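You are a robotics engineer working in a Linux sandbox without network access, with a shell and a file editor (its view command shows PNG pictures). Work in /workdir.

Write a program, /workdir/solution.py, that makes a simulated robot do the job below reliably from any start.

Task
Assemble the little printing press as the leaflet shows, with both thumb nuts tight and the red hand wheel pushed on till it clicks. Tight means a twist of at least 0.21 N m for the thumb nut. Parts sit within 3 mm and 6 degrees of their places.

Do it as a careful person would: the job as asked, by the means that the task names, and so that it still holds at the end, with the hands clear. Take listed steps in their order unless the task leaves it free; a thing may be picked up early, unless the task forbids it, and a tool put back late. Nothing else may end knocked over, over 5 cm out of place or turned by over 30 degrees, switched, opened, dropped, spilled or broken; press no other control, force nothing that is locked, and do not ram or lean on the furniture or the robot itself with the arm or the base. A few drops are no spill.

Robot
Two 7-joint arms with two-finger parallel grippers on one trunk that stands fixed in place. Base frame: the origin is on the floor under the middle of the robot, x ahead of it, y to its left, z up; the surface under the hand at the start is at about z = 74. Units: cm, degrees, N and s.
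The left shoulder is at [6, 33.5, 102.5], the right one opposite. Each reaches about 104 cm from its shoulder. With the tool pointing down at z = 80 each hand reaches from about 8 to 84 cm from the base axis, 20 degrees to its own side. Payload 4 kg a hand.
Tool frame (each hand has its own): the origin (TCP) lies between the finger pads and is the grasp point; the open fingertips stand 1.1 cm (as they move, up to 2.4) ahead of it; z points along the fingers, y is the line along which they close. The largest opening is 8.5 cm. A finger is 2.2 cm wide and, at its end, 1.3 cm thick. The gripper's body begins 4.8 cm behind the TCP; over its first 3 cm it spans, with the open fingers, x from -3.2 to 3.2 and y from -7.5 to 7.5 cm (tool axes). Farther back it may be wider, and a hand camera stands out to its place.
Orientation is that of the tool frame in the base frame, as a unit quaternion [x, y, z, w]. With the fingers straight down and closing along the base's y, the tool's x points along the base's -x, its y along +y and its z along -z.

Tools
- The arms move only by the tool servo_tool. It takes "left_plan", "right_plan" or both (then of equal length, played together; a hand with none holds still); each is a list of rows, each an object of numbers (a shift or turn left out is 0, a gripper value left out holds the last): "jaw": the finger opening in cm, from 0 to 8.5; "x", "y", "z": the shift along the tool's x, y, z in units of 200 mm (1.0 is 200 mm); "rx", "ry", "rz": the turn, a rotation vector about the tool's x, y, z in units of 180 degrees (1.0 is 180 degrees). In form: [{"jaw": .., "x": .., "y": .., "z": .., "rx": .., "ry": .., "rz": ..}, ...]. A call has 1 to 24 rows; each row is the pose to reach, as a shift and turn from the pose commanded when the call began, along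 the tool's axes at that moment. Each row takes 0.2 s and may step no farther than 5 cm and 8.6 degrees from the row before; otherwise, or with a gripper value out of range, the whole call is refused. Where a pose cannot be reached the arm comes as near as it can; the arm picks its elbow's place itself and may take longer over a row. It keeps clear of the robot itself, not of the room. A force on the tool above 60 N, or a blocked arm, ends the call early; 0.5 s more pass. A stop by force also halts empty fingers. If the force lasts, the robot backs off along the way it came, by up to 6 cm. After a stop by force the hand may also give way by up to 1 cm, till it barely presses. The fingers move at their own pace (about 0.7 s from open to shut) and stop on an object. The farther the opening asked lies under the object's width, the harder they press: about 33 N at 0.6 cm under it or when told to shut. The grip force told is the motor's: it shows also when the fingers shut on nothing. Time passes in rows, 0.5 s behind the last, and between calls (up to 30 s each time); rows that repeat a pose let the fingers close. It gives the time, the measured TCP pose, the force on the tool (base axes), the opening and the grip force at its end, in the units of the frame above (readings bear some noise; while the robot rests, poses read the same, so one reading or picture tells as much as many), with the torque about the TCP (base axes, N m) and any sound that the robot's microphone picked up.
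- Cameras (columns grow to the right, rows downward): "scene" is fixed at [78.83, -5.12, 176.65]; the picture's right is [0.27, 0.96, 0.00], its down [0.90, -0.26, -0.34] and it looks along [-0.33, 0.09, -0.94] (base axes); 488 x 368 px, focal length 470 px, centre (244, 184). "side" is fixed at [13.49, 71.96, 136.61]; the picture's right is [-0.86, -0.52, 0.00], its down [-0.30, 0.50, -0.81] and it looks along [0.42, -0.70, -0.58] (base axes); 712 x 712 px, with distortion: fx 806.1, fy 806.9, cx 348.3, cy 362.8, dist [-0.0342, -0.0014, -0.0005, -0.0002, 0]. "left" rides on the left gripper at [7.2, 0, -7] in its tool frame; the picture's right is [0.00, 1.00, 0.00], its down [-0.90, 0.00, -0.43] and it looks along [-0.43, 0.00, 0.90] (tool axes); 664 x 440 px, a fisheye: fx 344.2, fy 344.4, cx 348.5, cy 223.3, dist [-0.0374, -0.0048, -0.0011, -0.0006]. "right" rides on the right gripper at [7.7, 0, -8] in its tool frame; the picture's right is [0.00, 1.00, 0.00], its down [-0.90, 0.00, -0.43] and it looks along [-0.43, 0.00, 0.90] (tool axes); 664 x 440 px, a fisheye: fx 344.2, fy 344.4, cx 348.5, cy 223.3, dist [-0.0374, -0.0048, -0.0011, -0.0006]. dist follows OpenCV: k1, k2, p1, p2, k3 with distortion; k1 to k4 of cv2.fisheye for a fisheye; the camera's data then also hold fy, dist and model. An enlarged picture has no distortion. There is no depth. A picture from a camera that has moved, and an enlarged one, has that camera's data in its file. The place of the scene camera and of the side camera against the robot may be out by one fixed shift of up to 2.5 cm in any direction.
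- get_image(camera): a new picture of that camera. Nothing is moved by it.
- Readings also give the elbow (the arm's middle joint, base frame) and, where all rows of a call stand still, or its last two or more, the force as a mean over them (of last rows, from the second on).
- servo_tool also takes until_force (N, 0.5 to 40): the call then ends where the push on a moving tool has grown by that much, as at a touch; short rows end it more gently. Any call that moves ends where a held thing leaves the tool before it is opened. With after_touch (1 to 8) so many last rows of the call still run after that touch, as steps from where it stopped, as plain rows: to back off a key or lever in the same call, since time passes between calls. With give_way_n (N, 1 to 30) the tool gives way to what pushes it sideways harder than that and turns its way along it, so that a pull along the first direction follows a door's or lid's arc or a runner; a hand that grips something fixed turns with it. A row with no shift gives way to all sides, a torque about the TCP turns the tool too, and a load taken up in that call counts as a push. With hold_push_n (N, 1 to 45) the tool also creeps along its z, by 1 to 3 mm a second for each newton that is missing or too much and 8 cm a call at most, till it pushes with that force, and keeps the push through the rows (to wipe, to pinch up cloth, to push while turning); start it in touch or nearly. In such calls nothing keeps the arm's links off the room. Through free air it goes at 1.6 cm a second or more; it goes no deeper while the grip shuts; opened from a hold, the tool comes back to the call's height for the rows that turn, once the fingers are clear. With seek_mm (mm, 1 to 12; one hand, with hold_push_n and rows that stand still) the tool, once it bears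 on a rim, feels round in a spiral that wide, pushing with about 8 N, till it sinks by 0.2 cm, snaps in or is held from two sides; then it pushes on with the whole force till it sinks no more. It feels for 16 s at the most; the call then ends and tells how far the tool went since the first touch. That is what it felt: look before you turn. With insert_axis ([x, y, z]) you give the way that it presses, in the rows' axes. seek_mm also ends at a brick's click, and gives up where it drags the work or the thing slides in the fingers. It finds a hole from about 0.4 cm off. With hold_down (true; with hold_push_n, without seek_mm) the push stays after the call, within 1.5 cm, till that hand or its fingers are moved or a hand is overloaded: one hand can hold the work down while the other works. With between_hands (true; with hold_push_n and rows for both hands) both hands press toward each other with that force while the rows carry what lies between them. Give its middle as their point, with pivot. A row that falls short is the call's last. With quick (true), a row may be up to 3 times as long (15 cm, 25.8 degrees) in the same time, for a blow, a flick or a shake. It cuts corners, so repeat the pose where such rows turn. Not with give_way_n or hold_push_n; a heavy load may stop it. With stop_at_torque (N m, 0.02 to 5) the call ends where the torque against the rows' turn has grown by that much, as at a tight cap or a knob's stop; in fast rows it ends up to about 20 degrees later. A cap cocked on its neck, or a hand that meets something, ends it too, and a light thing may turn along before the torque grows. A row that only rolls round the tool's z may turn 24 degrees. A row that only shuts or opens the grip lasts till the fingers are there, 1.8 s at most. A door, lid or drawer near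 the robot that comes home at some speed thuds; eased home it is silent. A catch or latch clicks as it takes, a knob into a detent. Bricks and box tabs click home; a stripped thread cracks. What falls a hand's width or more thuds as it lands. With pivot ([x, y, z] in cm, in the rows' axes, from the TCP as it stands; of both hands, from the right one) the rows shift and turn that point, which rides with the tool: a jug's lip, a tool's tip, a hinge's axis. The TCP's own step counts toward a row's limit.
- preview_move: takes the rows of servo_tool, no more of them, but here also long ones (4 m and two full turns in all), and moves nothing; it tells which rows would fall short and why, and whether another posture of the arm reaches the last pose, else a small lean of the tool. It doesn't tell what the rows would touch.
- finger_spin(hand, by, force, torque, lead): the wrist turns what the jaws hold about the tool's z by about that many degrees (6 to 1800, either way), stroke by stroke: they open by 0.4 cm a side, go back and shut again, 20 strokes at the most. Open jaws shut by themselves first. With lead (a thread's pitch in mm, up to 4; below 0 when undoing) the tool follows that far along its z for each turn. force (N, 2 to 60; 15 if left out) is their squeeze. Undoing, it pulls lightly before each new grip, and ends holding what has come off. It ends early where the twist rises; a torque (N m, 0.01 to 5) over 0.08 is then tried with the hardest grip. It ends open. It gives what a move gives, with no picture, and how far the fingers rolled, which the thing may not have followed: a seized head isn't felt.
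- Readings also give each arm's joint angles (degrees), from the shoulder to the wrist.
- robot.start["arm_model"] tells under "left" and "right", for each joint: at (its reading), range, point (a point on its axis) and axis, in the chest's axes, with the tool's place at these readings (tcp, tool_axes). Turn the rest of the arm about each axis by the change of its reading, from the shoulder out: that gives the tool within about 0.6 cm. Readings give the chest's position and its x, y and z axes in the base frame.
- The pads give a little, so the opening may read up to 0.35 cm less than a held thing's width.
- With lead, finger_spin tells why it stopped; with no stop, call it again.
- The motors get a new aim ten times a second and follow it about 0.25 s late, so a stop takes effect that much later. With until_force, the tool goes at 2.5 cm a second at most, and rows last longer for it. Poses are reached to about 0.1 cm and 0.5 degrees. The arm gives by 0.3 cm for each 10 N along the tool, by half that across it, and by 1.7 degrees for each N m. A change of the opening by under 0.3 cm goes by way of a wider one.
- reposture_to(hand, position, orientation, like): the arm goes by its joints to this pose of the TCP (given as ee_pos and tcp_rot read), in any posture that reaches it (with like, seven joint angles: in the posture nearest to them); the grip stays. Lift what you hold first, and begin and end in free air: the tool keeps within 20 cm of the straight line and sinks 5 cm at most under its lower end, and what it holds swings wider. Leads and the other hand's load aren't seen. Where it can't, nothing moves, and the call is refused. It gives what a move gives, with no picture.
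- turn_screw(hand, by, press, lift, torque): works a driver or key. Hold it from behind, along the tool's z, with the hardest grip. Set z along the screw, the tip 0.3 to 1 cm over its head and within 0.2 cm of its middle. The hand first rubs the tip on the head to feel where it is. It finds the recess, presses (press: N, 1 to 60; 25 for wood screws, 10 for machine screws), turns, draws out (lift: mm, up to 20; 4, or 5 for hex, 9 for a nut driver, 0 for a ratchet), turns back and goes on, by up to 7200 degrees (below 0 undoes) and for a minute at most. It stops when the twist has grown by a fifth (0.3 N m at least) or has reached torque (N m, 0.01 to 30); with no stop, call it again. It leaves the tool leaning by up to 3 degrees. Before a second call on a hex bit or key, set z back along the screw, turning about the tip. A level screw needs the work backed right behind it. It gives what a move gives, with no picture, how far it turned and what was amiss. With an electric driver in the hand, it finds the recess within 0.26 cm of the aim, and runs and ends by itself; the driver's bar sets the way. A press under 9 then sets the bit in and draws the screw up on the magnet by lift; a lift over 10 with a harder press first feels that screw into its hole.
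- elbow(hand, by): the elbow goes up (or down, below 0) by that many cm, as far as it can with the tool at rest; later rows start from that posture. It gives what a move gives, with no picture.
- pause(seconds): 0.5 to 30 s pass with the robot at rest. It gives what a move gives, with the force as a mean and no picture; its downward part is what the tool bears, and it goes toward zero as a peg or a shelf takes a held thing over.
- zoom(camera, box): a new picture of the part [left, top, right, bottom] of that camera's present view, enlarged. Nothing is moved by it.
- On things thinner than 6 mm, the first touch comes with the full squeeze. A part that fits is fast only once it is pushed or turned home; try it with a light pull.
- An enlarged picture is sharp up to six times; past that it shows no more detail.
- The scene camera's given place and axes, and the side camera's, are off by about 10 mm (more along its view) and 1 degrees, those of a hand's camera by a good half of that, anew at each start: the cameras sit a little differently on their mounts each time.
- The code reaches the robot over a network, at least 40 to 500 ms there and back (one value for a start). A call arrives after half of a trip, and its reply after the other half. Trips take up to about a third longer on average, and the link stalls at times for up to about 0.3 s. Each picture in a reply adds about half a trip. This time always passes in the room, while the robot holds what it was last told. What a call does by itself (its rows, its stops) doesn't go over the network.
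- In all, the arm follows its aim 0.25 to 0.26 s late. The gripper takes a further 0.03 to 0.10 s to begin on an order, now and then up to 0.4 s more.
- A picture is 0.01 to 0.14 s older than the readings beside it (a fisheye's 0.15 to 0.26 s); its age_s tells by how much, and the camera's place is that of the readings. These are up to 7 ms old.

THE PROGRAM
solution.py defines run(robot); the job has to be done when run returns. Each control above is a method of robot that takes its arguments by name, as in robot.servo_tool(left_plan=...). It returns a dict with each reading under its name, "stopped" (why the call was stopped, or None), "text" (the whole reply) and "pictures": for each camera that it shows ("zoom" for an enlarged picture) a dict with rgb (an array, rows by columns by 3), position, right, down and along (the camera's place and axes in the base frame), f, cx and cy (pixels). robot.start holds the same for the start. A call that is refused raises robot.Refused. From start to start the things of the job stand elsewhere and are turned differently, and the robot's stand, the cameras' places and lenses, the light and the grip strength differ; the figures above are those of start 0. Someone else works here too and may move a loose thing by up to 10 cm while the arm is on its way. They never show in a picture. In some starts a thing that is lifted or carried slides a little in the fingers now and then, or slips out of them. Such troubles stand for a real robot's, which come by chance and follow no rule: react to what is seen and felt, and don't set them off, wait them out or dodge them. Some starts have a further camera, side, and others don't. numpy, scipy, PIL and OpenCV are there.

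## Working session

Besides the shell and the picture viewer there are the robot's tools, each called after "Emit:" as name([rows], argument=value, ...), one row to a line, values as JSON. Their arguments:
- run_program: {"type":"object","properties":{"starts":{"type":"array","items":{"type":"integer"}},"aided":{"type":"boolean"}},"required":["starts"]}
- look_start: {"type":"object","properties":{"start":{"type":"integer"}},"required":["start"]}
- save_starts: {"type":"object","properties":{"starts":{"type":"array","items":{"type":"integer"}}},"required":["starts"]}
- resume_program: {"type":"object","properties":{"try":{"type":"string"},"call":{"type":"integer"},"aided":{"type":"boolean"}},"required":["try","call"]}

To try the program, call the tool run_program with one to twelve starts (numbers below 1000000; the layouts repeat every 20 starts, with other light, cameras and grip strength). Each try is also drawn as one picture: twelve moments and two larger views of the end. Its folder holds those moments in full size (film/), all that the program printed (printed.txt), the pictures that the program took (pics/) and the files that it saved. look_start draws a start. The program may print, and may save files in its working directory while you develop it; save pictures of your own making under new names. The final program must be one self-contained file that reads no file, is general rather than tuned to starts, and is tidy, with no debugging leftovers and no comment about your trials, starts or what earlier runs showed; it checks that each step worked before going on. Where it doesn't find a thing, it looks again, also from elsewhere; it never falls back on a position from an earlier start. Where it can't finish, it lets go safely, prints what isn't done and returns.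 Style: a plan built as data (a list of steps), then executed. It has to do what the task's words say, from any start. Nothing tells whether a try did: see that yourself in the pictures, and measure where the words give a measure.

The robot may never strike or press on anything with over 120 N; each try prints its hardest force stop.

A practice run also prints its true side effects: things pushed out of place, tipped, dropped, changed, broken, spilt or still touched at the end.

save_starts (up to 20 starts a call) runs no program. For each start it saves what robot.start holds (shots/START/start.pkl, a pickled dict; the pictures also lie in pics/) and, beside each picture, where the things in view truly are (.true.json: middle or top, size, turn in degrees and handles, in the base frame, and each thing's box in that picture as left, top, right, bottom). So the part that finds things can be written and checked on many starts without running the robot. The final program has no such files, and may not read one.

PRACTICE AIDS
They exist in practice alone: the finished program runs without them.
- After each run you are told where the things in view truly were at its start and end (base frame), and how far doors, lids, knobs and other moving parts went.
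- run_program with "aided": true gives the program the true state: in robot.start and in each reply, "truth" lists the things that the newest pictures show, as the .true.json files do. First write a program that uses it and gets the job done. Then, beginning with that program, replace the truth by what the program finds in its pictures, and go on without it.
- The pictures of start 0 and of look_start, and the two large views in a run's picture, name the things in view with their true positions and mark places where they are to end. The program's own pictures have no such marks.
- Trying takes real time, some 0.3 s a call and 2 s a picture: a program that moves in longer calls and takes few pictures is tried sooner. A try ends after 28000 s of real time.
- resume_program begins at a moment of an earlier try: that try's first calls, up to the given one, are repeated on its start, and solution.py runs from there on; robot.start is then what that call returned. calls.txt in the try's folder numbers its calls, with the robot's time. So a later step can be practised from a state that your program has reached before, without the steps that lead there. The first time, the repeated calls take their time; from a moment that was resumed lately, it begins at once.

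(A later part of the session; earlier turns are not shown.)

```bash
cd /workdir; cat dev/core.py; cat runs/011_start127/notes.txt | cut -c1-220
```

```text
import os,glob,pickle,json,sys
os.environ.setdefault('OPENBLAS_NUM_THREADS','1')
def note(*a): pass
for f in sorted(glob.glob('/workdir/src/[a-z]_*.py')): exec(compile(open(f).read(),f,'exec'))
def draw(view,shape,T,img=None,tol=0.04):
    img=np.ascontiguousarray(view.picture['rgb'][:,:,::-1]).copy() if img is None else img
    P,a,o,c=view.edges(shape,T,0.08)
    for (u,v),oo,g in zip(view.project(P),o,c):
        good=abs(oo)<tol and g>0.25
        cv2.circle(img,(int(u*16),int(v*16)),16,(255,255,0) if good else (255,0,255),-1,cv2.LINE_AA,4)
    return img
def sheet(ims,fn='/tmp/m.png',cols=4,size=None,labels=None):
    ims=[cv2.resize(i,(size,int(size*i.shape[0]/i.shape[1])),interpolation=cv2.INTER_AREA) if size else i.copy() for i in ims]
    h=max(i.shape[0] for i in ims); w=max(i.shape[1] for i in ims)
    M=np.zeros(((len(ims)+cols-1)//cols*h,cols*w,3),np.uint8)
    for k,i in enumerate(ims):
        if i.ndim==2: i=np.dstack([i]*3)
        M[k//cols*h:k//cols*h+i.shape[0],k%cols*w:k%cols*w+i.shape[1]]=i
        if labels: cv2.putText(M,str(labels[k]),(k%cols*w+3,k//cols*h+14),0,0.5,(255,0,255),1,cv2.LINE_AA)
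    cv2.imwrite(fn,M)
class FakeRobot:
    def __init__(s,start): s.start=start
def truth_of(s):
    th={}
    for f in glob.glob(f'/workdir/shots/{s}/pics/*.true.json'):
        for t in json.load(open(f))['things']: th[(t['name'],tuple(t['centre']))]=t
    return list(th.values())
def load_data(folder):
    d=pickle.load(open(folder+'/data.pkl','rb')); B=Bench(FakeRobot(d['start'])); B.frame=d['frame']; A={a.name:a for a in B.arms}
    for n,a in A.items(): a.mount=d['mount'][n]; a.board=d['board'][n]
    def un(p): return View(p['pic'],A[p['hand']],p['tool'],[(FINGER,p['tool']@T) for T in finger_poses(8.5)])
    d['survey']=[un(p) for p in d['survey']]
    for c in d['close']: c['views']=[un(p) for p in c['views']]; c['whole']=un(c['whole'])
    return B,d
def bgr(v): return np.ascontiguousarray(v.picture['rgb'][:,:,::-1])
KIND={'steel roller':STEEL_ROLLER,'press bed':PRESS_BED,'fern printing block':FERN_BLOCK,'rubber roller':RUBBER_ROLLER,'brass bearing':BRASS_BEARING,'top plate':TOP_PLATE,'thumb nut':THUMB_NUT,'red hand wheel':HAND_WHEEL}
#2 8s parked left [34.05 48.05 112.04] [-13.2 0.3 15.4 92.6 0 87.3 28.7]
#4 16s parked right [34.03 -47.97 112.04] [-44.7 1 -16.4 91.9 0.1 87.1 28.5]
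#7 20s outlook right [48.13 -35.31 107.94] [-10.2 17.1 -22.5 82.8 19.1 84.2 -104.2]
#10 24s outlook right [48.22 -7.02 108.04] [24.5 34.1 -27.5 57.9 23.5 100.4 -136.6]
#12 34s parked right [34.02 -47.97 111.98] [-45.5 1 -17.5 92 0.4 87 27.9]
#15 39s outlook left [48.08 35.05 108.13] [10.4 15.2 5.5 83.5 11.4 82.3 -96.9]
#19 44s outlook left [48.15 7.13 108.28] [37.4 31.2 -0.2 58.7 9.9 97.6 -126.6]
#19 44s frame [35.6 -4.8 74.6] -3 leaflet [56.57 -5.95 74.3] 1
#23 52s calibration left -90 52 [35.13 -6.18 74.03] 0.86 [-7.4 17.6 -29 124.7 -42.4 35.5 -75.4]
#27 57s calibration left -90 2 [35.14 -5.31 73.45] 0.8 [63.8 43.6 7.4 58.4 3.4 92.4 -148.1]
#30 62s calibration left -180 25 [34.48 -4.98 73.62] 0.81 [36.6 34.4 -17.2 75.2 4.9 75.9 -52.5]
#33 67s calibration left -270 25 [35.26 -4.33 73.61] 0.81 [38 38.9 -36.8 73.3 24.6 81.3 15]
#33 67s calibrated left [35.2 -5.04 74.65] [-0.06 0.03 0.02] [0.06 0.17 -1.21] [0.8 0.77 0.77 0.74]
#35 74s parked left [33.97 48.02 112] [-6.7 -0.1 21.8 93 0.1 87.1 28.2]
#38 79s calibration right -90 52 [35.7 -4.8 74.63] 0.84 [-25 16.1 -27.4 127.5 -39.4 44.6 -61]
#42 84s calibration right -90 2 [35.72 -4.89 74.56] 0.85 [51 31.2 -4.3 81.6 11.4 81 -147.8]
#45 89s calibration right -180 25 [35.05 -4.51 74.58] 0.82 [20.4 27.9 -26.1 88.3 8 71.1 -47.5]
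#49 94s calibration right -270 25 [34.69 -5.19 74.61] 0.84 [21.6 32.1 -46.6 89.2 26.4 75.5 16.6]
#49 94s calibrated right [35.2 -5.02 74.63] [-0.09 -0.01 0.08] [0.44 -0.29 -0.15] [0.75 0.82 0.76 0.77]
#49 94s board [-0.01 -0.05 -0] 0.05
#49 94s STEP lay the steel roller in the lower slots
#51 107s parked right [33.96 -48.02 111.97] [-46.8 1 -18.7 92 0.4 87 28.2]
#59 115s examined steel roller [32.29 11.73 75.93] [33.21 11.94 76.69] -179.99 0.2 0.74 [72.2 17.4 6.4 127.3 27.7 31.5 -89.3]
#59 115s grasps 126 [3.02 3.02 3.52 3.52 6.23 7.27 10.02 10.02] [6 6 5 5 3 5 3 3]
#59 115s grasp left [33.2 11.94 78.26] -179.99 0.2 2.8 True
#66 126s again [0.01 0 -0.01] 0.77
#69 131s shut [0.06 -0.06 -0.21] 2.75 [0.3 -0.2 0.6]
#72 134s in hand [-0.03 0.01 1.79] moved [0.03 0.01 0] [-0 -0.2 0.07] 0.73 2.75
#77 141s in hand [-0.03 0.01 1.78] moved [-0 0 -0.01] [-0 -0 0.02] 0.84 2.75
#77 141s refit [0.01 0.01 0.01] -0.07 0.8
#84 148s entry [-0.09 -0.07 -0.02] 0.16 [42.9 34.4 -14.9 94.3 11 52.6 -62]
#85 153s fed 4 4.58 [0.08 -0.06 4.58] [0.5 2.2 -2.4] None
#88 163s fed 8 0.06 [0.08 -0.06 0.06] [0.3 0 -2.6] None
#92 167s confirm steel roller [-0.04 -0.04 0] 0.82 0.8
#92 167s STEP lay the bed on the steel roller
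#102 198s examined press bed [49.09 29.13 75.93] [49.1 29.16 75.13] 174.7 0.07 0.84 [-13 21.2 -13.1 108.4 6.8 46.4 -3.2]
#102 198s grasps 61 [1.01 1.01 2.01 2.01 5.01 5.01 7.01 7.01] [0 0 0 0 0 0 0 0]
#102 198s grasp left [48.57 23.39 77.06] 84.7 0.07 5.6 True
#106 207s again [-0.01 0 0.02] 0.84
#109 212s shut [-0.03 -0.1 -0.1] 5.61 [-0.4 0.1 2.9]
#112 215s in hand [-5.83 0.05 2.02] moved [-0.06 0.07 -0.01] [0.1 -0.42 -0.63] 0.56 5.61
#118 229s in hand [-5.85 0.05 2.02] moved [-0.01 -0 0] [0.16 0.38 0.01] 0.57 5.61
#118 229s refit [-0.01 -0.02 0] 0.06 0.64
#124 235s entry [-0.1 -0.02 -0.06] 0.52 [51.6 33.8 4.9 107.4 -3.6 38.5 -133.8]
#125 238s fed 4 -0.04 [-0.05 0.01 -0.04] [0.2 0.7 0.2] None
#129 242s confirm press bed [-0.08 0.02 0] 0.13 0.95
#129 242s STEP set the fern block in the bed
#137 265s examined fern block [25.99 20.43 75.93] [25.9 20.37 75.28] 36.37 1.84 0.8 [40.7 7.9 6.5 136.2 -1.9 35.6 -122.5]
#137 265s grasps 88 [1.15 1.15 2.65 2.65 26.15 26.15 26.54 26.54] [2 2 3 3 2 2 0 0]
#137 265s grasp left [26.19 19.89 77.56] 126.56 13.92 3.6 False
#141 275s again [0 0.01 0.05] 0.84
#144 281s shut [0.11 -0.02 -0.07] 3.62 [0.5 0.7 1.3]
#147 284s in hand [-0.16 0 2.43] moved [-0.06 0 0] [-0.41 -0.4 0.35] 0.86 3.62
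#151 295s laid [29.11 18.92 75.37] [-0.05 -0 0.03]
#162 305s examined fern block [29.11 18.92 75.37] [29.12 18.85 75.34] 36.43 1.86 0.79 [-59.4 28.6 -57.8 135.4 12.3 32.9 91.8]
#162 305s grasps 119 [0.16 0.16 1.16 1.16 25.16 25.16 25.16 25.16] [0 0 0 0 0 0 0 0]
#162 305s grasp left [29.18 18.9 77.69] -53.57 1.86 3.6 True
#169 319s again [0.01 0.01 -0.01] 0.83
#172 324s shut [-0.01 -0.04 -0.12] 3.59 [-0.8 0.1 -0.9]
#175 327s in hand [-0.02 0.01 2.49] moved [-0.02 0.01 0.02] [-0.08 0.47 0.02] 0.93 3.59
#181 345s in hand [-0.03 0 2.51] moved [-0.01 -0.01 0.02] [-0.04 -1.32 -0.08] 0.87 3.59
#181 345s refit [0.01 0.03 0] -0.14 0.85
#188 351s entry [-0.01 0.03 0.04] 0.53 [61.5 41.9 8.3 86.7 -6 52.6 -141.3]
#189 354s fed 4 -0.05 [0.09 -0.04 -0.05] [0.1 0.6 0.2] None
#193 358s confirm fern block [0.09 0.01 -0.01] 1.64 0.94
#193 358s STEP lay the rubber roller in the upper slots
#195 395s parked left [34.02 47.93 111.95] [0 -0.3 28.4 93.2 0.2 87.1 28.2]
#203 403s examined rubber roller [32.59 -22.47 75.93] [33.21 -22.07 76.86] 0.06 0.15 0.8 [-18.4 2.7 -49.4 134.3 0.6 39.1 14]
#203 403s grasps 126 [0.01 0.01 1.01 1.01 1.01 1.01 1.51 1.51] [0 0 0 0 0 0 1 1]
#203 403s grasp right [33.21 -22.07 78.44] 0.06 0.15 2.8 True
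#211 418s again [-0 -0.02 -0.01] 0.86
#214 423s shut [-0.04 0.03 -0.02] 2.76 [0.1 1.9 0.5]
#217 426s in hand [0.03 -0.01 1.59] moved [-0.01 -0.01 0] [-0 -0.26 -0.08] 0.86 2.76
#222 433s in hand [0.03 -0.01 1.59] moved [-0 -0 -0] [0 0.08 -0.01] 0.8 2.76
#222 433s refit [-0.05 -0.03 0] 0.13 0.79
#229 439s entry [0.05 0.04 0.01] 0.55 [4.9 39.6 -58.9 108.6 41.2 55.3 96.8]
#231 446s fed 4 0.05 [-0.05 0.02 0.05] [-0.6 -0.2 -0.1] None
#235 449s confirm rubber roller [-0.05 0 -0.01] 0.12 0.88
#235 449s STEP slide the far bearing in
#237 485s parked right [33.95 -47.99 112.01] [-48.3 1 -20.2 92 0.5 87 28]
#248 498s examined bearing [28.39 33.03 75.93] [28 33.09 75.43] 141.99 0.86 0.71 [-54.9 21.9 -15.3 129.1 -11.2 41.7 139.2]
#248 498s grasps 273 [2.07 2.07 5.69 5.69 5.81 5.81 25.57 25.57] [2 2 2 2 2 2 1 1]
#248 498s grasp left [28.38 33.6 77.93] -128.07 14.28 2.06 True
#257 518s again [-0 -0 -0] 0.73
#260 523s shut [-0.05 0.11 0.09] 2.13 [0.2 -0.4 -0.1]
#263 526s in hand [0.04 -0.01 2.5] moved [-0.02 -0.01 0] [0.04 0.04 0.07] 0.66 2.13
#268 534s in hand [0.04 -0.01 2.5] moved [0 0.01 0] [0.1 -0.31 0.05] 0.7 2.1
#268 534s refit [0.04 0.02 -0] 0.07 0.85
#275 541s entry [0.02 0.05 -0.01] 0.23 [36.9 30.4 -6.3 101.6 -12.4 38.8 -123.1]
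#276 543s fed 4 1.15 [0.04 -0.05 1.15] [0.6 1.1 0.4] None
#277 548s fed 8 -0.06 [0.01 -0 -0.06] [-1.7 0.3 4.5] None
#281 553s confirm bearing [-0 0.06 -0.01] 0.87 0.86
#281 553s STEP slide the near bearing in
#283 594s parked left [33.98 47.96 111.96] [-4 -0.4 24.3 93.4 0.2 86.8 28.4]
#292 602s examined bearing [28.99 -35.97 75.93] [28.79 -35.7 75.43] 77.6 0.97 0.71 [-83.4 22.9 -40.6 131.5 3.3 43 130.9]
#292 602s grasps 181 [9.58 9.58 10.8 10.8 11.71 11.71 25.08 25.08] [17 17 12 12 14 14 0 0]
#292 602s grasp right [29.43 -35.81 77.93] 167.49 14.5 2.06 True
#301 620s again [-0 -0 -0.01] 0.78
#305 626s SETBACK the right arm was stopped: stopped in row 5 (right hand): the force on the tool changed by as much as was asked; the commanded pose now lies on the row's line, as far along as the tool got
#315 666s examined bearing [28.99 -35.97 75.93] [28.83 -35.75 75.43] 77.25 0.95 0.76 [42.9 16 9.4 134.8 14 43.2 -147.1]
#315 666s grasps 210 [9.67 9.67 25.08 25.08 26.08 26.08 27.08 27.08] [10 10 0 0 0 0 0 0]
#315 666s grasp right [29.53 -35.89 77.92] 167.22 15.92 2.06 True
#323 682s again [-0.02 0.02 0.01] 0.79
#327 689s SETBACK the right arm was stopped: stopped in row 6 (right hand): the force on the tool changed by as much as was asked; the commanded pose now lies on the row's line, as far along as the tool got
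#337 730s examined bearing [28.99 -35.97 75.93] [28.83 -35.71 75.45] 76.84 0.29 0.78 [32.8 16.3 -2.8 134.2 18 44.2 -152.8]
#337 730s grasps 193 [9.75 9.75 25.02 25.02 26.02 26.02 26.6 26.6] [10 10 0 0 0 0 0 0]
#337 730s grasp right [28.42 -37.49 77.28] 76.86 44.71 1.96 False
#343 746s again [-0 0 -0.02] 0.82
#346 751s shut [-0.04 -0.08 -0.04] 1.99 [-0.1 -0.5 0.9]
#349 754s in hand [-0.02 0.01 2.63] moved [-0.05 0.01 -0.01] [-0.02 4.29 -0.03] 0.62 1.99
#353 767s laid [33.25 -37.06 75.45] [0.04 0.01 -0.06]
#364 777s examined bearing [33.25 -37.06 75.45] [33.26 -37.06 75.42] 79.44 2.85 0.74 [48.5 30.7 37.1 116.1 -3.1 46.6 -115.5]
#364 777s grasps 181 [1.74 1.74 5.18 5.18 6.36 6.36 25.24 25.24] [1 1 1 1 3 3 0 0]
#364 777s grasp right [33.19 -37.17 78] -10.56 2.85 2.06 True
#370 794s again [0.01 -0.01 0.01] 0.77
#373 800s shut [-0.06 0.03 -0.02] 2.11 [0.2 -0.8 -0.3]
#376 803s in hand [0.07 -0 2.61] moved [-0.01 -0 0.01] [0.11 -0.11 -0] 0.66 2.11
#381 810s in hand [0.08 -0.01 2.61] moved [0.01 -0 0] [0.06 0.82 -0.38] 0.82 2.11
#381 810s refit [-0.01 0.01 -0] -0.08 0.75
#388 817s entry [0.11 -0.11 -0.06] 0.29 [35.6 23.6 -17.3 112.6 10.7 46.3 30.6]
#390 822s fed 4 0.01 [-0.02 0.03 0.01] [0.9 -0.7 0] None
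#394 826s confirm bearing [-0.04 0.06 -0] 0.84 0.87
#394 826s STEP set the top plate on the studs
#403 863s examined top plate [47.89 -18.87 75.93] [48 -18.41 75.12] 170.48 0.57 0.83 [-26.7 29.2 -22 105.5 -9.1 49.4 102.9]
#403 863s grasps 38 [0.05 0.05 1.05 1.05 1.55 1.55 1.55 2.55] [0 0 0 0 0 0 0 0]
#403 863s grasp right [48 -18.39 76.81] 170.48 0.57 5.8 True
#408 874s again [-0 0.01 0.02] 0.87
#411 879s shut [0.05 -0.01 -0.03] 5.8 [-1.9 -0.4 1.3]
#414 882s in hand [-0.06 -0.01 1.71] moved [-0.01 -0.01 -0] [0.15 -0.17 0.1] 0.94 5.8
#418 887s in hand [-0.06 -0.01 1.7] moved [0 -0 -0.01] [-0.11 -0.01 -0.06] 0.89 5.8
#418 887s refit [-0.09 0 0] 0.03 0.51
#426 895s entry [-0.05 0.07 -0.03] 0.36 [53.8 23.5 13.6 108.2 -7.1 49.1 -36.6]
#428 901s fed 4 0 [0.01 -0.05 0] [0.2 0.7 -0.4] None
#432 904s confirm top plate [0.02 -0.05 -0] 0.26 0.97
#432 904s STEP screw the far thumb nut tight
#441 944s examined thumb nut [41.89 -35.67 75.93] [41.9 -35.6 75.52] 12.32 0.51 0.77 [24.8 15.7 35 129.5 -11.1 33.9 -26.6]
#441 944s grasps 474 [0.04 0.04 0.04 0.04 0.04 0.04 0.04 0.04] [0 0 0 0 0 0 0 0]
#441 944s grasp right [41.91 -35.62 77.64] 12.32 0.51 2.9 True
#446 967s again [0 -0.01 -0] 0.85
#449 972s shut [-0.03 0.01 -0.12] 2.9 [0.2 0.1 0.2]
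#452 974s in hand [0.01 -0.01 2.25] moved [-0.01 -0.02 0.01] [-0.09 0.38 -0.01] 0.87 2.9
#457 989s in hand [0.01 -0.02 2.26] moved [0 -0.01 0.01] [-0.07 1.08 0] 0.87 2.9
#457 989s refit [0.07 -0.01 0] 0.05 0.87
#462 994s entry [-0.03 -0.11 -0.04] 0.51 [29.3 28.8 -19.1 98.6 12.3 54.2 126.8]
#464 997s fed 4 0.74 [-0.05 -0.01 0.74] [0.2 -1 0.5] None
#471 1010s stroke [39.41 -3.01 89.24] 87.01 2.93 [0.3 4.2 0.4] [0.12 -0.01 0.05] [66.9 31.6 37.5 100.4 -22.7 55.6 -57.5] None
#479 1024s stroke [39.38 -2.95 89.11] 86.94 3.01 [-0.5 2.2 -0.6] [0.15 -0.04 0.03] [28.6 30.3 -19.4 98.8 12.1 53 -121.3] None
#487 1039s stroke [39.42 -3.04 89.01] 86.87 2.8 [3 -1.7 -0.2] [-0.02 0 0.02] [9.8 38.8 -50.8 98.5 34.3 59.4 -108.7] None
#495 1055s stroke [39.39 -2.99 88.91] 86.8 2.77 [3.1 -2.3 1.1] [-0.08 0.07 0.01] [6.5 42.8 -58.8 98.1 40.8 63.3 -94.5] None
#500 1068s stroke [39.41 -3.02 88.96] 86.73 2.97 [3 1.1 3] [-0.04 0.06 0.01] [4.9 44.4 -62.4 98.5 43.7 64.6 -92] None
#504 1080s stroke [39.42 -3.01 88.81] 86.66 2.92 [3.4 0.6 -0.1] [-0.03 0.02 0.03] [4.1 45.8 -64.4 98.6 45.5 65.6 -90.3] None
#512 1095s stroke [39.37 -3.02 88.92] 86.59 2.91 [1.6 -0.7 3.5] [-0.03 -0.02 0.02] [3.1 47.7 -67.7 98.4 47.8 67.8 -91.4] None
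#520 1110s stroke [39.31 -3 88.75] 86.52 2.98 [-0.8 -0.1 3] [0.01 -0.02 0.03] [2.6 49.4 -70 98.3 49.7 69.5 -90.5] None
#528 1126s stroke [39.34 -3.01 88.59] 86.45 2.81 [-3.7 -2.2 2] [-0.03 0.16 0.03] [2.8 49.2 -69.3 98.4 49.4 68.9 -89.1] None
#536 1141s stroke [39.33 -2.98 88.59] 86.38 3 [0 -0.1 3.8] [-0.03 0.01 0] [2.3 50.5 -71.3 98.4 51.1 70.3 -90.6] None
#544 1154s stroke [39.38 -2.99 88.53] 86.34 2.83 [-0.5 0.1 0.3] [-0.17 -0.08 -0.1] [0.3 61.3 -85.2 97.8 61.5 82.2 -17.1] stopped in row 16 (right hand): the torque grew by the amount asked; the commanded pose is now the 
#552 1164s twists [0.14 0.18 0.12 0.21 0.27 0.29 0.26 0.38]
#556 1171s stroke [39.43 -2.98 88.47] 86.34 2.77 [-0.6 1.3 0.3] [0.03 0.03 -0.39] [1 72.8 -98.9 98.3 71.5 95.8 94.7] stopped in row 3 (right hand): the torque grew by the amount asked; the commanded pose is now the measu
#558 1173s twists [0.36 0.42]
#562 1176s confirm thumb nut [0.02 -0.02 0] 3.39 0.92
#562 1176s STEP screw the near thumb nut tight
#573 1224s examined thumb nut [52.69 -2.37 75.93] [52.83 -2.42 75.5] 3.49 1.12 0.77 [3 46.5 -45 84.3 26.6 57.7 -127.5]
#573 1224s grasps 85 [2.59 4.09 4.27 5.27 5.59 6.59 7.68 8.09] [5 6 1 1 11 11 6 14]
#573 1224s grasp right [52.84 -2.38 77.62] 3.49 1.12 2.9 True
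#583 1245s again [-0.02 0.01 -0.03] 0.83
#586 1250s shut [-0.07 0.06 -0.03] 3.01 [0.7 -0.5 0]
#589 1253s in hand [0.02 -0.01 2.13] moved [-0.05 -0.01 -0.01] [-0.04 -0.97 0.03] 0.87 3.01
#594 1261s in hand [0.02 -0.01 2.14] moved [0 -0 0.01] [-0.15 1.06 0.04] 0.9 3.01
#594 1261s refit [0.03 -0.03 0] -0.14 0.69
#601 1268s entry [-0.05 -0.02 0.05] 0.26 [-3.3 59.6 -95.9 113 59.5 83.5 70.6]
#602 1270s fed 4 0.69 [0 0.04 0.69] [0 -0.2 0.2] None
#612 1285s stroke [30.96 -7.01 89.21] 86.96 3.01 [0.1 3.3 0.3] [0 -0.02 0.02] [2.2 33.5 -63.1 114.6 37.2 54.7 -64.3] None
#620 1300s stroke [31.04 -7.03 89.06] 86.89 3.01 [1.6 3.1 -0.4] [-0.03 -0.01 0.03] [4.8 31.1 -58 114.7 33.8 52.6 -85.4] None
#628 1315s stroke [30.96 -7.03 88.95] 86.82 2.8 [0.4 3.3 0.6] [-0.02 0.01 0.02] [3 33 -61.4 114.6 36.3 53.9 -91.4] None
#636 1330s stroke [30.92 -7 88.91] 86.75 2.99 [-2.2 -2.4 0.4] [0 0.03 0.01] [1.6 35 -64.3 114.4 38.3 55.5 -91.6] None
#641 1344s stroke [31.01 -7.03 88.89] 86.68 2.78 [-0.4 -0.5 -0.3] [-0.03 0.02 -0.03] [1 36.2 -66.5 114.5 40.6 56.7 -91.5] None
#645 1355s stroke [30.94 -7 88.76] 86.61 3 [-0.1 -1.8 0.6] [0.02 -0.02 0.02] [0.4 38 -68.8 114.5 42.7 58.2 -91.5] None
#653 1371s stroke [30.92 -7.02 88.59] 86.54 2.88 [2.6 2.1 0.7] [0.05 -0.02 0.01] [-0.8 40.1 -71.6 114.9 45.2 59.6 -91.7] None
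#661 1386s stroke [30.93 -7.03 88.64] 86.47 2.93 [-2.5 -1.1 4.6] [-0.05 0.1 0.01] [-0.5 39.9 -71.3 114.7 44.9 59.6 -89.1] None
#665 1398s stroke [30.9 -7 88.57] 86.4 2.92 [-2.7 -2.1 0.4] [0 0.1 0.03] [0.6 38 -68.1 114.6 42.4 57.7 -86.4] None
#673 1414s stroke [30.95 -7.04 88.44] 86.34 2.92 [-3 2.2 0.7] [-0.01 0 0.02] [-0.6 39.3 -70 114.9 44 58.2 -89.1] None
#678 1425s stroke [30.98 -7.03 88.46] 86.34 2.92 [-0.9 0.9 0.1] [0.07 0.1 -0.14] [-3.1 52.6 -85.5 114.2 55.7 72.4 -33.7] stopped in row 17 (right hand): the torque grew by the amount asked; the commanded pose is now the 
#686 1434s twists [0.07 0.02 -0.06 -0.04 -0.02 0.08 0 0.12]
#692 1442s stroke [31.01 -6.99 88.5] 86.34 2.96 [-0.2 1.2 -0.6] [-0.14 -0.08 -0.04] [0.6 74 -106.6 114.7 68.5 97.9 96.5] stopped in row 2 (right hand): the torque grew by the amount asked; the commanded pose is now the m
#699 1450s twists [0.12 0.14 0.35 0.25 0.27 0.28 0.34]
#703 1453s confirm thumb nut [0 -0 -0] 1.85 0.79
#703 1453s STEP push the hand wheel on
#712 1491s examined hand wheel [28.09 -29.67 75.93] [29.6 -30.06 77.83] -0.15 0.39 0.85 [-46.4 72.7 -117 131.4 58 97.6 110.6]
#712 1491s grasps 70 [0.53 0.53 1.53 1.53 4.72 4.72 5.72 5.72] [1 1 1 1 2 2 2 2]
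#712 1491s grasp right [29.02 -30.06 78.99] 179.85 15.39 5.8 False
#721 1509s again [-0 0.06 0.05] 0.86
#724 1515s shut [0.05 0.06 0.04] 5.74 [-0.7 -0.4 -0.6]
#727 1518s in hand [0.81 -0.03 0.89] moved [-0.01 -0.02 -0.03] [-0.01 0.15 -0.05] 0.9 5.74
#731 1533s laid [35.19 -35.21 77.52] [-0.03 -0.14 -0.01]
#742 1544s examined hand wheel [35.19 -35.21 77.52] [36.37 -33.67 76.34] 105.14 1.24 0.3 [-39.4 11.1 -51.1 131.6 19.1 43.9 -115.8]
#750 1580s examined hand wheel [37.99 -32.37 75.93] [38.32 -32.93 76.5] -70.18 43.14 0.9 [6.6 32.1 -38.7 111.2 36.9 62 -156.4]
#750 1580s grasps 280 [3.6 3.6 4.6 4.6 4.85 4.85 5.85 5.85] [0 0 0 0 0 0 0 0]
#750 1580s grasp right [38.37 -33.08 77.99] 109.82 43.14 5.8 True
#758 1604s again [0 -0 -0.02] 0.92
#761 1610s shut [0.12 -0.12 -0.02] 5.82 [0.5 0.5 0.2]
#764 1613s in hand [0.76 -0.01 1.22] moved [-0.02 -0.01 0] [-0 -0.13 0.41] 0.87 5.82
#769 1623s in hand [0.73 -0.01 1.23] moved [-0.03 0 0.01] [-0 0.31 0.14] 0.88 5.82
#769 1623s refit [0.01 0.02 0] 0.11 0.85
#775 1629s entry [-0.01 0.07 -0.04] 0.6 [13.5 40.3 -61.3 121.6 48.8 48.7 -104.8]
#777 1635s fed 4 0.1 [-0.1 -0.01 0.03] [-0.4 0.9 -1.9] snap
#781 1639s confirm hand wheel [-0.08 0.02 0.01] 0.3 0.96
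#783 1648s parked right [33.98 -47.99 112.01] [-56.5 1.4 -28.6 91.7 0.7 87.1 27.7]
```

View /workdir/start0/pics/000_scene.png

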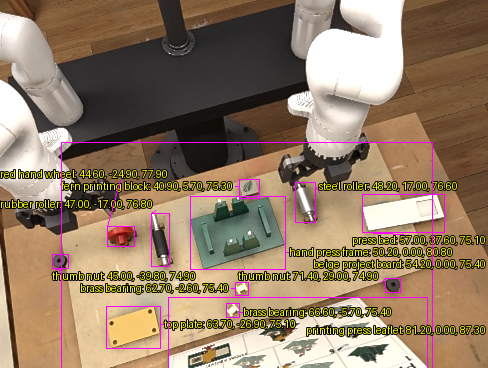

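View /workdir/start0/pics/000_side.png

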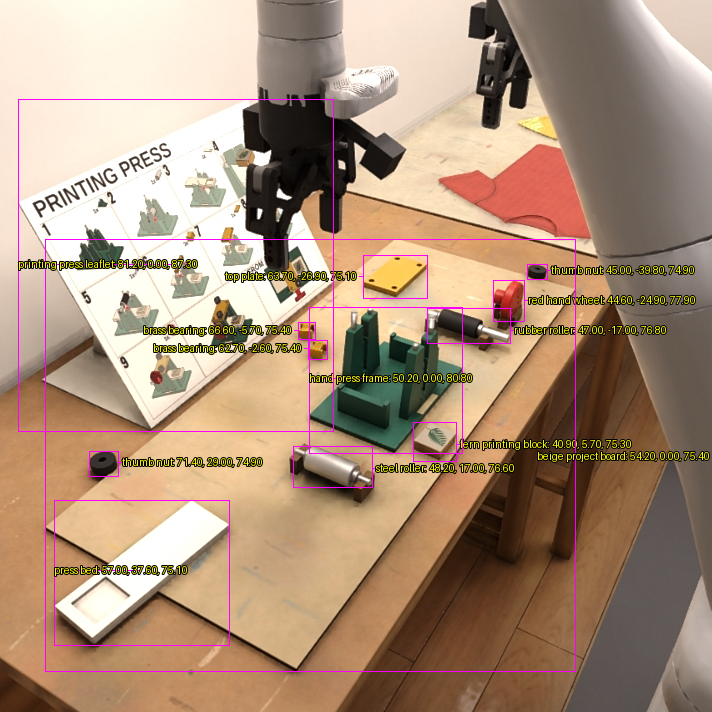

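```bash
cd /workdir; for s in 120 124 129; do echo == $s; grep -n -A42 "STEP screw the far" runs/011_start$s/notes.txt | cut -c1-200 | grep -v "outlook\|parked" | head -34; done
```

```text
== 120
128:#383 886s STEP screw the far thumb nut tight
129-#392 918s examined thumb nut [44.94 -39.88 75.93] [44.98 -39.85 75.01] 28.64 4.5 0.74 [-53.3 56.2 -73.9 99.1 54.6 75.8 145.4]
130-#392 918s grasps 188 [0.38 0.38 0.88 0.88 0.88 0.88 1.38 1.38] [0 0 1 1 1 1 0 0]
131-#392 918s grasp right [45.01 -40.01 77.12] -91.36 4.5 2.9 True
132-#396 930s again [0.01 0 -0.03] 0.84
133-#399 936s shut [-0.07 -0.06 -0.06] 2.87 [-1.3 0.7 0.1]
134-#402 940s in hand [0.06 -0 2.18] moved [-0.01 -0 0.01] [0.01 1.1 0.05] 0.84 2.87
135-#406 947s in hand [0.05 -0 2.19] moved [-0.01 0 0.01] [0 -0.22 0.03] 0.85 2.83
136-#406 947s refit [-0.02 -0.02 0] -0.11 0.75
137-#414 957s entry [0 0.05 0.01] 0.37 [16.9 53.9 -47.1 62.4 38.3 78.3 31.1]
138-#415 960s fed 4 0.79 [0.01 -0 0.79] [-0.4 -1 0.4] thud
139-#427 980s stroke [54.4 2 89.24] 87.05 2.87 [0.5 0.5 0.9] [0 0.01 0] [18.6 52.1 -39.2 64 31.3 73.7 -86.5] None
140-#431 992s stroke [54.37 2 89.19] 86.98 2.95 [0.3 -0.3 0.9] [0.01 -0.02 -0.01] [18.2 52.5 -40.4 63.8 32.2 74.1 -89.5] None
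141-#436 1007s stroke [54.3 2.04 89.1] 86.91 2.79 [-1.8 2.4 1] [0.14 -0.11 0.06] [17.5 53 -42.2 64.1 33.6 74.3 -89.8] None
142-#444 1025s stroke [54.43 1.93 88.95] 86.84 2.99 [2.8 3.5 -0.4] [-0.01 -0.03 0.01] [16.1 53.9 -45.7 64.5 37 74.9 -91.3] None
143-#448 1037s stroke [54.39 1.96 88.95] 86.77 2.76 [-0.3 1.1 1] [-0.01 0.01 -0.01] [15.7 54.4 -47.1 64.4 38.1 75.4 -89.7] None
144-#456 1054s stroke [54.46 1.93 88.87] 86.7 3 [2.3 3.1 -0.7] [0.04 -0.05 0.01] [14.8 55.6 -50 64.1 40.4 76.6 -89.8] None
145-#460 1068s stroke [54.44 1.89 88.79] 86.63 2.81 [2.7 3.1 -1.1] [0.06 -0.02 0.01] [14 56.3 -52.2 64.4 42.5 77.1 -90.4] None
146-#467 1083s stroke [54.36 1.96 88.73] 86.56 2.99 [0.6 0.3 -0.2] [0.03 -0.03 -0.04] [13.3 57.4 -54.9 64.2 44.5 78.2 -89.3] None
147-#471 1096s stroke [54.38 1.94 88.69] 86.49 2.74 [-0.7 -0.3 2.5] [0.01 0.02 0.02] [12.6 58.6 -57.9 64.1 47.1 79.5 -90.4] None
148-#475 1108s stroke [54.38 1.94 88.6] 86.42 3.03 [0.5 -1.1 0.3] [-0.02 -0.03 -0.05] [12.1 59.8 -60.5 64 49.6 80.8 -90.2] None
149-#479 1120s stroke [54.35 1.92 88.57] 86.35 2.75 [-0.3 -0.6 -0.7] [-0.03 -0.03 -0.11] [10 64.3 -71.1 64.2 58.8 85.8 -34.1] stopped in row 18 (right hand): the torque grew by the amount asked; the c
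150-#487 1130s twists [0.15 0.18 0.18 0.15 0.26 0.29 0.33 0.36]
151-#491 1134s confirm thumb nut [-0 -0.02 -0] 2.74 0.86
152-#491 1134s STEP screw the near thumb nut tight
154-#501 1173s examined thumb nut [71.34 28.82 75.93] [71.46 28.95 74.92] 8.29 2.81 0.74 [7.1 55.6 9.3 47.4 -7.9 77.7 -0.3]
155-#501 1173s grasps 149 [0.73 0.73 0.73 0.73 1.73 1.73 1.73 1.73] [1 1 1 1 1 1 1 1]
156-#501 1173s grasp left [71.56 28.93 77.03] 8.29 2.81 2.9 True
157-#508 1192s again [0 0.01 -0.03] 0.84
158-#511 1198s shut [-0.04 0.02 -0.05] 2.99 [-0.5 -0.7 -0.1]
159-#514 1202s in hand [0.02 0.02 2.16] moved [-0.01 0.02 -0] [-0.05 2.17 0.01] 0.82 2.99
160-#518 1209s in hand [-0.01 0.01 2.16] moved [-0.03 -0.01 -0] [-0.12 0.95 -0.04] 0.79 2.99
161-#518 1209s refit [0.04 -0.01 0] 0.04 0.65
162-#524 1217s entry [0 -0.04 -0.05] 0.19 [28.2 38.2 -24.1 83.4 19.5 60.2 123.2]
== 124
144:#346 698s STEP screw the far thumb nut tight
146-#356 743s examined thumb nut [63.99 29.1 75.96] [64.16 28.89 74.88] -5.54 3.33 0.8 [9.1 43.8 9.9 74.6 -7.7 62.7 1.5]
147-#356 743s grasps 165 [1.28 1.28 1.78 1.78 3.98 4.04 4.5 4.5] [2 2 1 1 1 1 2 2]
148-#356 743s grasp left [64.18 29.25 76.96] -95.6 11.71 2.9 True
149-#361 756s again [-0.01 -0.02 -0.02] 0.88
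150-#364 761s shut [0.02 0.02 -0.11] 2.89 [-0.6 -0.3 0.4]
151-#367 764s in hand [0.02 0.01 2.21] moved [-0.03 0.01 -0.01] [-0.04 -0.19 0.02] 0.87 2.89
152-#372 773s in hand [0.01 0.02 2.21] moved [-0.01 0.01 -0] [-0.16 -0.15 0.05] 0.91 2.89
153-#372 773s refit [0.11 -0.01 -0] 0.07 0.8
154-#378 778s entry [-0.01 -0 -0.01] 0.31 [43.7 28.7 19.4 100.5 -29.9 49.4 -98.4]
155-#379 780s fed 4 0.72 [0.02 -0.06 0.72] [0.6 -0.4 -0.2] None
156-#388 797s stroke [44.58 1.95 89.11] 87.01 2.8 [2.5 -1.1 0] [0.03 0 0.01] [77.6 52.1 74.1 91.5 -51.2 76.7 13] None
157-#396 810s stroke [44.41 1.99 89.01] 86.94 2.91 [0.1 0.8 -0.5] [0.03 0.03 0.03] [70.1 41.8 53.3 91.7 -36.2 65.2 103.7] None
158-#404 822s stroke [44.39 2.04 89.07] 86.87 3.01 [-2.1 0 0.8] [0.02 -0.05 0] [6.8 87.1 -117 89.1 87.4 117.2 175.3] None
159-#412 830s stroke [44.39 1.95 89.02] 86.8 2.96 [5.2 -1.3 -0.4] [-0.02 -0.11 0.03] [6.7 87.5 -117.5 89.4 87.7 117 175.3] None
160-#420 839s stroke [44.38 2.04 88.97] 86.73 3.02 [3.8 -0.6 0.3] [-0.02 -0.06 0] [6.7 87.1 -116.9 89.6 87.5 116.9 175.5] None
161-#428 846s stroke [44.38 1.89 88.93] 86.66 2.98 [2.6 -0.5 -0.4] [-0.05 -0.05 0] [6.9 87.5 -117.3 89.3 87.8 117.2 175.2] None
162-#436 854s stroke [44.38 1.99 88.79] 86.59 2.98 [4.9 -1.7 -0.7] [0 0.05 0.01] [6.9 87.3 -116.7 89.3 87.7 117.1 175.5] None
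163-#444 862s stroke [44.37 1.95 88.8] 86.52 3.02 [3.6 -0.6 0.9] [-0.02 -0.03 -0.02] [6.9 87.7 -117.3 89.2 87.8 117.3 175.3] None
164-#451 869s stroke [44.39 1.98 88.68] 86.45 2.98 [2.9 -0.3 0.6] [-0.02 0.01 -0.01] [6.8 87.7 -117.1 89.3 87.8 117.1 175.7] None
165-#459 876s stroke [44.35 1.96 88.6] 86.38 3.03 [3.3 0.4 0.2] [0.01 -0.03 0.03] [6.7 87.6 -116.8 89.5 87.8 116.8 175.2] None
166-#467 885s stroke [44.37 2.04 88.54] 86.36 3.01 [0.4 -1.3 0] [-0.08 0.03 0] [6.6 88.1 -117.5 89.6 88 117.1 175.5] None
167-#472 890s stroke [44.37 2.02 88.47] 86.36 3 [2.6 -1.1 0.2] [0.04 0.04 0.01] [6.7 87.9 -117 89.4 87.8 116.9 175.6] None
168-#480 897s stroke [44.34 1.96 88.63] 86.36 3.01 [4.6 -1.5 1.4] [0 -0.05 0] [6.8 87.5 -116.7 89.6 87.8 116.8 175.3] None
169-#488 906s stroke [44.36 1.95 88.53] 86.36 3 [3.1 -1.8 0.7] [-0.02 0.01 0.03] [6.9 87.9 -117.2 89.5 88.1 117.1 175.5] None
170-#496 915s stroke [44.34 2.02 88.52] 86.36 2.97 [4.5 -2.5 0.1] [0.01 0.04 0.03] [6.6 87.7 -116.9 90 88 116.7 175.5] None
171-#504 922s stroke [44.4 2.23 88.56] 86.36 3.01 [1.1 0.3 0] [-0.06 0 0.02] [6.4 87.7 -116.8 89.3 87.3 116.7 175.6] None
172-#506 924s SETBACK the thumb nut does not come tight
173-#517 942s examined thumb nut [44.41 1.92 87.08] [44.37 2.01 86.92] -1.51 1.78 0.8 [45.1 53.8 -26.5 43.4 29.6 101.2 -150.2]
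174-#517 942s grasps 672 [0.15 0.15 0.15 0.15 0.15 0.15 0.15 0.15] [0 0 0 0 0 0 0 0]
175-#517 942s grasp left [44.38 2.07 89.03] 88.49 1.78 2.9 True
176-#521 969s again [-0.01 0 -0.01] 0.82
177-#524 974s shut [-0.02 -0.03 0.05] 3.01 [-2.1 -0.7 -0.1]
178-#525 975s SETBACK the left arm was stopped: stopped in row 3 (left hand): the force on the tool changed by as much as was asked; the commanded pose now lies on the row's line, as far along as the 
== 129
117:#343 740s STEP screw the far thumb nut tight
118-#351 778s examined thumb nut [40.73 -32.76 75.94] [40.71 -32.8 75.58] 31.26 0.31 0.79 [6.2 11.9 8.2 131 3 34 -45.9]
119-#351 778s grasps 527 [0.03 0.03 0.03 0.03 0.03 0.03 0.03 0.03] [0 0 0 0 0 0 0 0]
120-#351 778s grasp right [40.7 -32.81 77.7] 31.26 0.31 2.9 True
121-#355 796s again [-0.01 0 -0] 0.66
122-#358 801s shut [-0.01 -0.05 -0.1] 0.01 [0.2 -0.4 -0.6]
123-#360 804s SETBACK the fingers did not close on the thumb nut
124-#370 843s examined thumb nut [40.73 -32.76 75.94] [40.93 -34.53 75.95] 83.82 99.58 0.14 [26.7 44 31.7 84.5 -13.2 72.2 -142.7]
126-#380 892s examined thumb nut [50.93 41.64 75.94] [51.12 41.53 75.47] 6.44 0.6 0.82 [11.5 31.7 31.9 102.1 -20 52.7 28.8]
127-#380 892s grasps 441 [0.05 0.05 0.05 0.05 0.55 0.55 0.55 0.55] [0 0 0 0 1 1 1 1]
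128-#380 892s grasp left [51.13 41.51 77.59] 6.44 0.6 2.9 True
129-#386 916s again [0 -0 -0.01] 0.89
130-#389 921s shut [-0.07 0 -0.11] 3.01 [0 0.5 0.3]
131-#392 924s in hand [0.06 0 2.22] moved [-0.02 -0 -0] [-0.01 -0.46 0] 0.78 3.01
132-#397 938s in hand [0.06 0 2.23] moved [-0 0 0.01] [-0.05 1.42 -0] 0.87 3.01
133-#397 938s refit [-0 -0.03 0] 0.22 0.86
134-#400 941s entry [0.01 -0.01 0.04] 0.17 [28.3 33.8 -5 87.4 4.4 58.2 115.6]
135-#401 943s fed 4 1.36 [0.07 -0.04 1.36] [0.7 1.4 1] None
136-#403 947s fed 8 0.71 [0.01 0.02 0.71] [0.6 0.5 1.2] None
137-#410 958s stroke [49.41 7.02 89.27] 86.98 2.99 [1.6 1.2 -0.1] [0.04 -0.17 -0.03] [-0.3 86.9 -117.1 86.2 88.6 117.2 175.2] None
138-#418 969s stroke [49.41 7.01 89.1] 86.91 3 [2.3 -2.6 0.2] [-0.01 -0.01 -0.03] [-0.4 86.9 -116.6 85.7 88.1 116.7 175.6] None
139-#423 974s stroke [49.37 6.99 89.09] 86.84 2.99 [-0.7 -0.1 -0.5] [-0.02 0 0] [-0.3 87.2 -117.1 86.4 88.8 117.1 175.2] None
140-#431 984s stroke [49.4 6.92 88.99] 86.77 3 [2.5 -0.3 0] [-0.03 -0.02 0.01] [-0.1 87.5 -117.4 86.6 89.2 117.4 175.5] None
141-#436 991s stroke [49.41 7.01 89.01] 86.7 3 [1.4 0.2 1.2] [0 0.04 0] [-0.3 87.4 -117.3 86.7 89.1 117.3 175.4] None
142-#444 999s stroke [49.36 7.01 88.84] 86.63 3 [5.2 0 -0.3] [-0.03 0.11 0.03] [-0.2 87.3 -116.8 86.6 89 117.1 175.5] None
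143-#452 1008s stroke [49.39 6.93 88.79] 86.56 3 [1.7 0.3 0.1] [0.05 -0.01 -0.04] [-0.1 87.7 -117.3 86.9 89.6 117.4 175.4] None
144-#460 1016s stroke [49.36 7.01 88.79] 86.49 2.98 [2.3 1.1 -0.8] [0.06 0.01 -0.01] [-0.1 87.5 -116.9 86.6 89.2 117.3 175.5] None
145-#468 1023s stroke [49.38 6.98 88.62] 86.42 3.01 [0.8 0 -0.4] [-0.01 -0.05 -0.01] [-0.2 87.5 -116.6 86.4 89 117 175.3] None
146-#476 1033s stroke [49.38 6.97 88.56] 86.35 3 [2.3 -0.4 -0.6] [0.01 -0.01 0.03] [0 87.9 -117.1 86.7 89.6 117.4 175] None
147-#484 1041s stroke [49.35 7.01 88.48] 86.35 3.01 [3.9 -1.7 0.1] [0.02 0.01 0.03] [-0.3 87.8 -116.8 86.9 89.3 116.9 175.5] None
148-#488 1045s stroke [49.35 7.01 88.49] 86.35 2.99 [-0.4 -0.4 0.1] [0.01 0 -0.02] [-0.3 87.8 -116.7 86.8 89.2 116.9 175.7] None
149-#492 1049s stroke [49.35 7.01 88.5] 86.35 3 [0.1 1.1 -0.3] [-0.03 0.02 0.01] [-0.3 87.8 -116.7 86.8 89.2 116.9 175.7] None
150-#496 1053s stroke [49.35 7.01 88.51] 86.35 3.04 [0.2 -0.5 0.8] [0 0.01 -0.02] [-0.3 87.8 -116.7 86.8 89.2 116.9 175.7] None
151-#500 1057s stroke [49.35 7.01 88.52] 86.35 3 [0.4 -0.4 -0.2] [0 -0.02 0.02] [-0.3 87.7 -116.7 86.8 89.2 116.9 175.7] None
```

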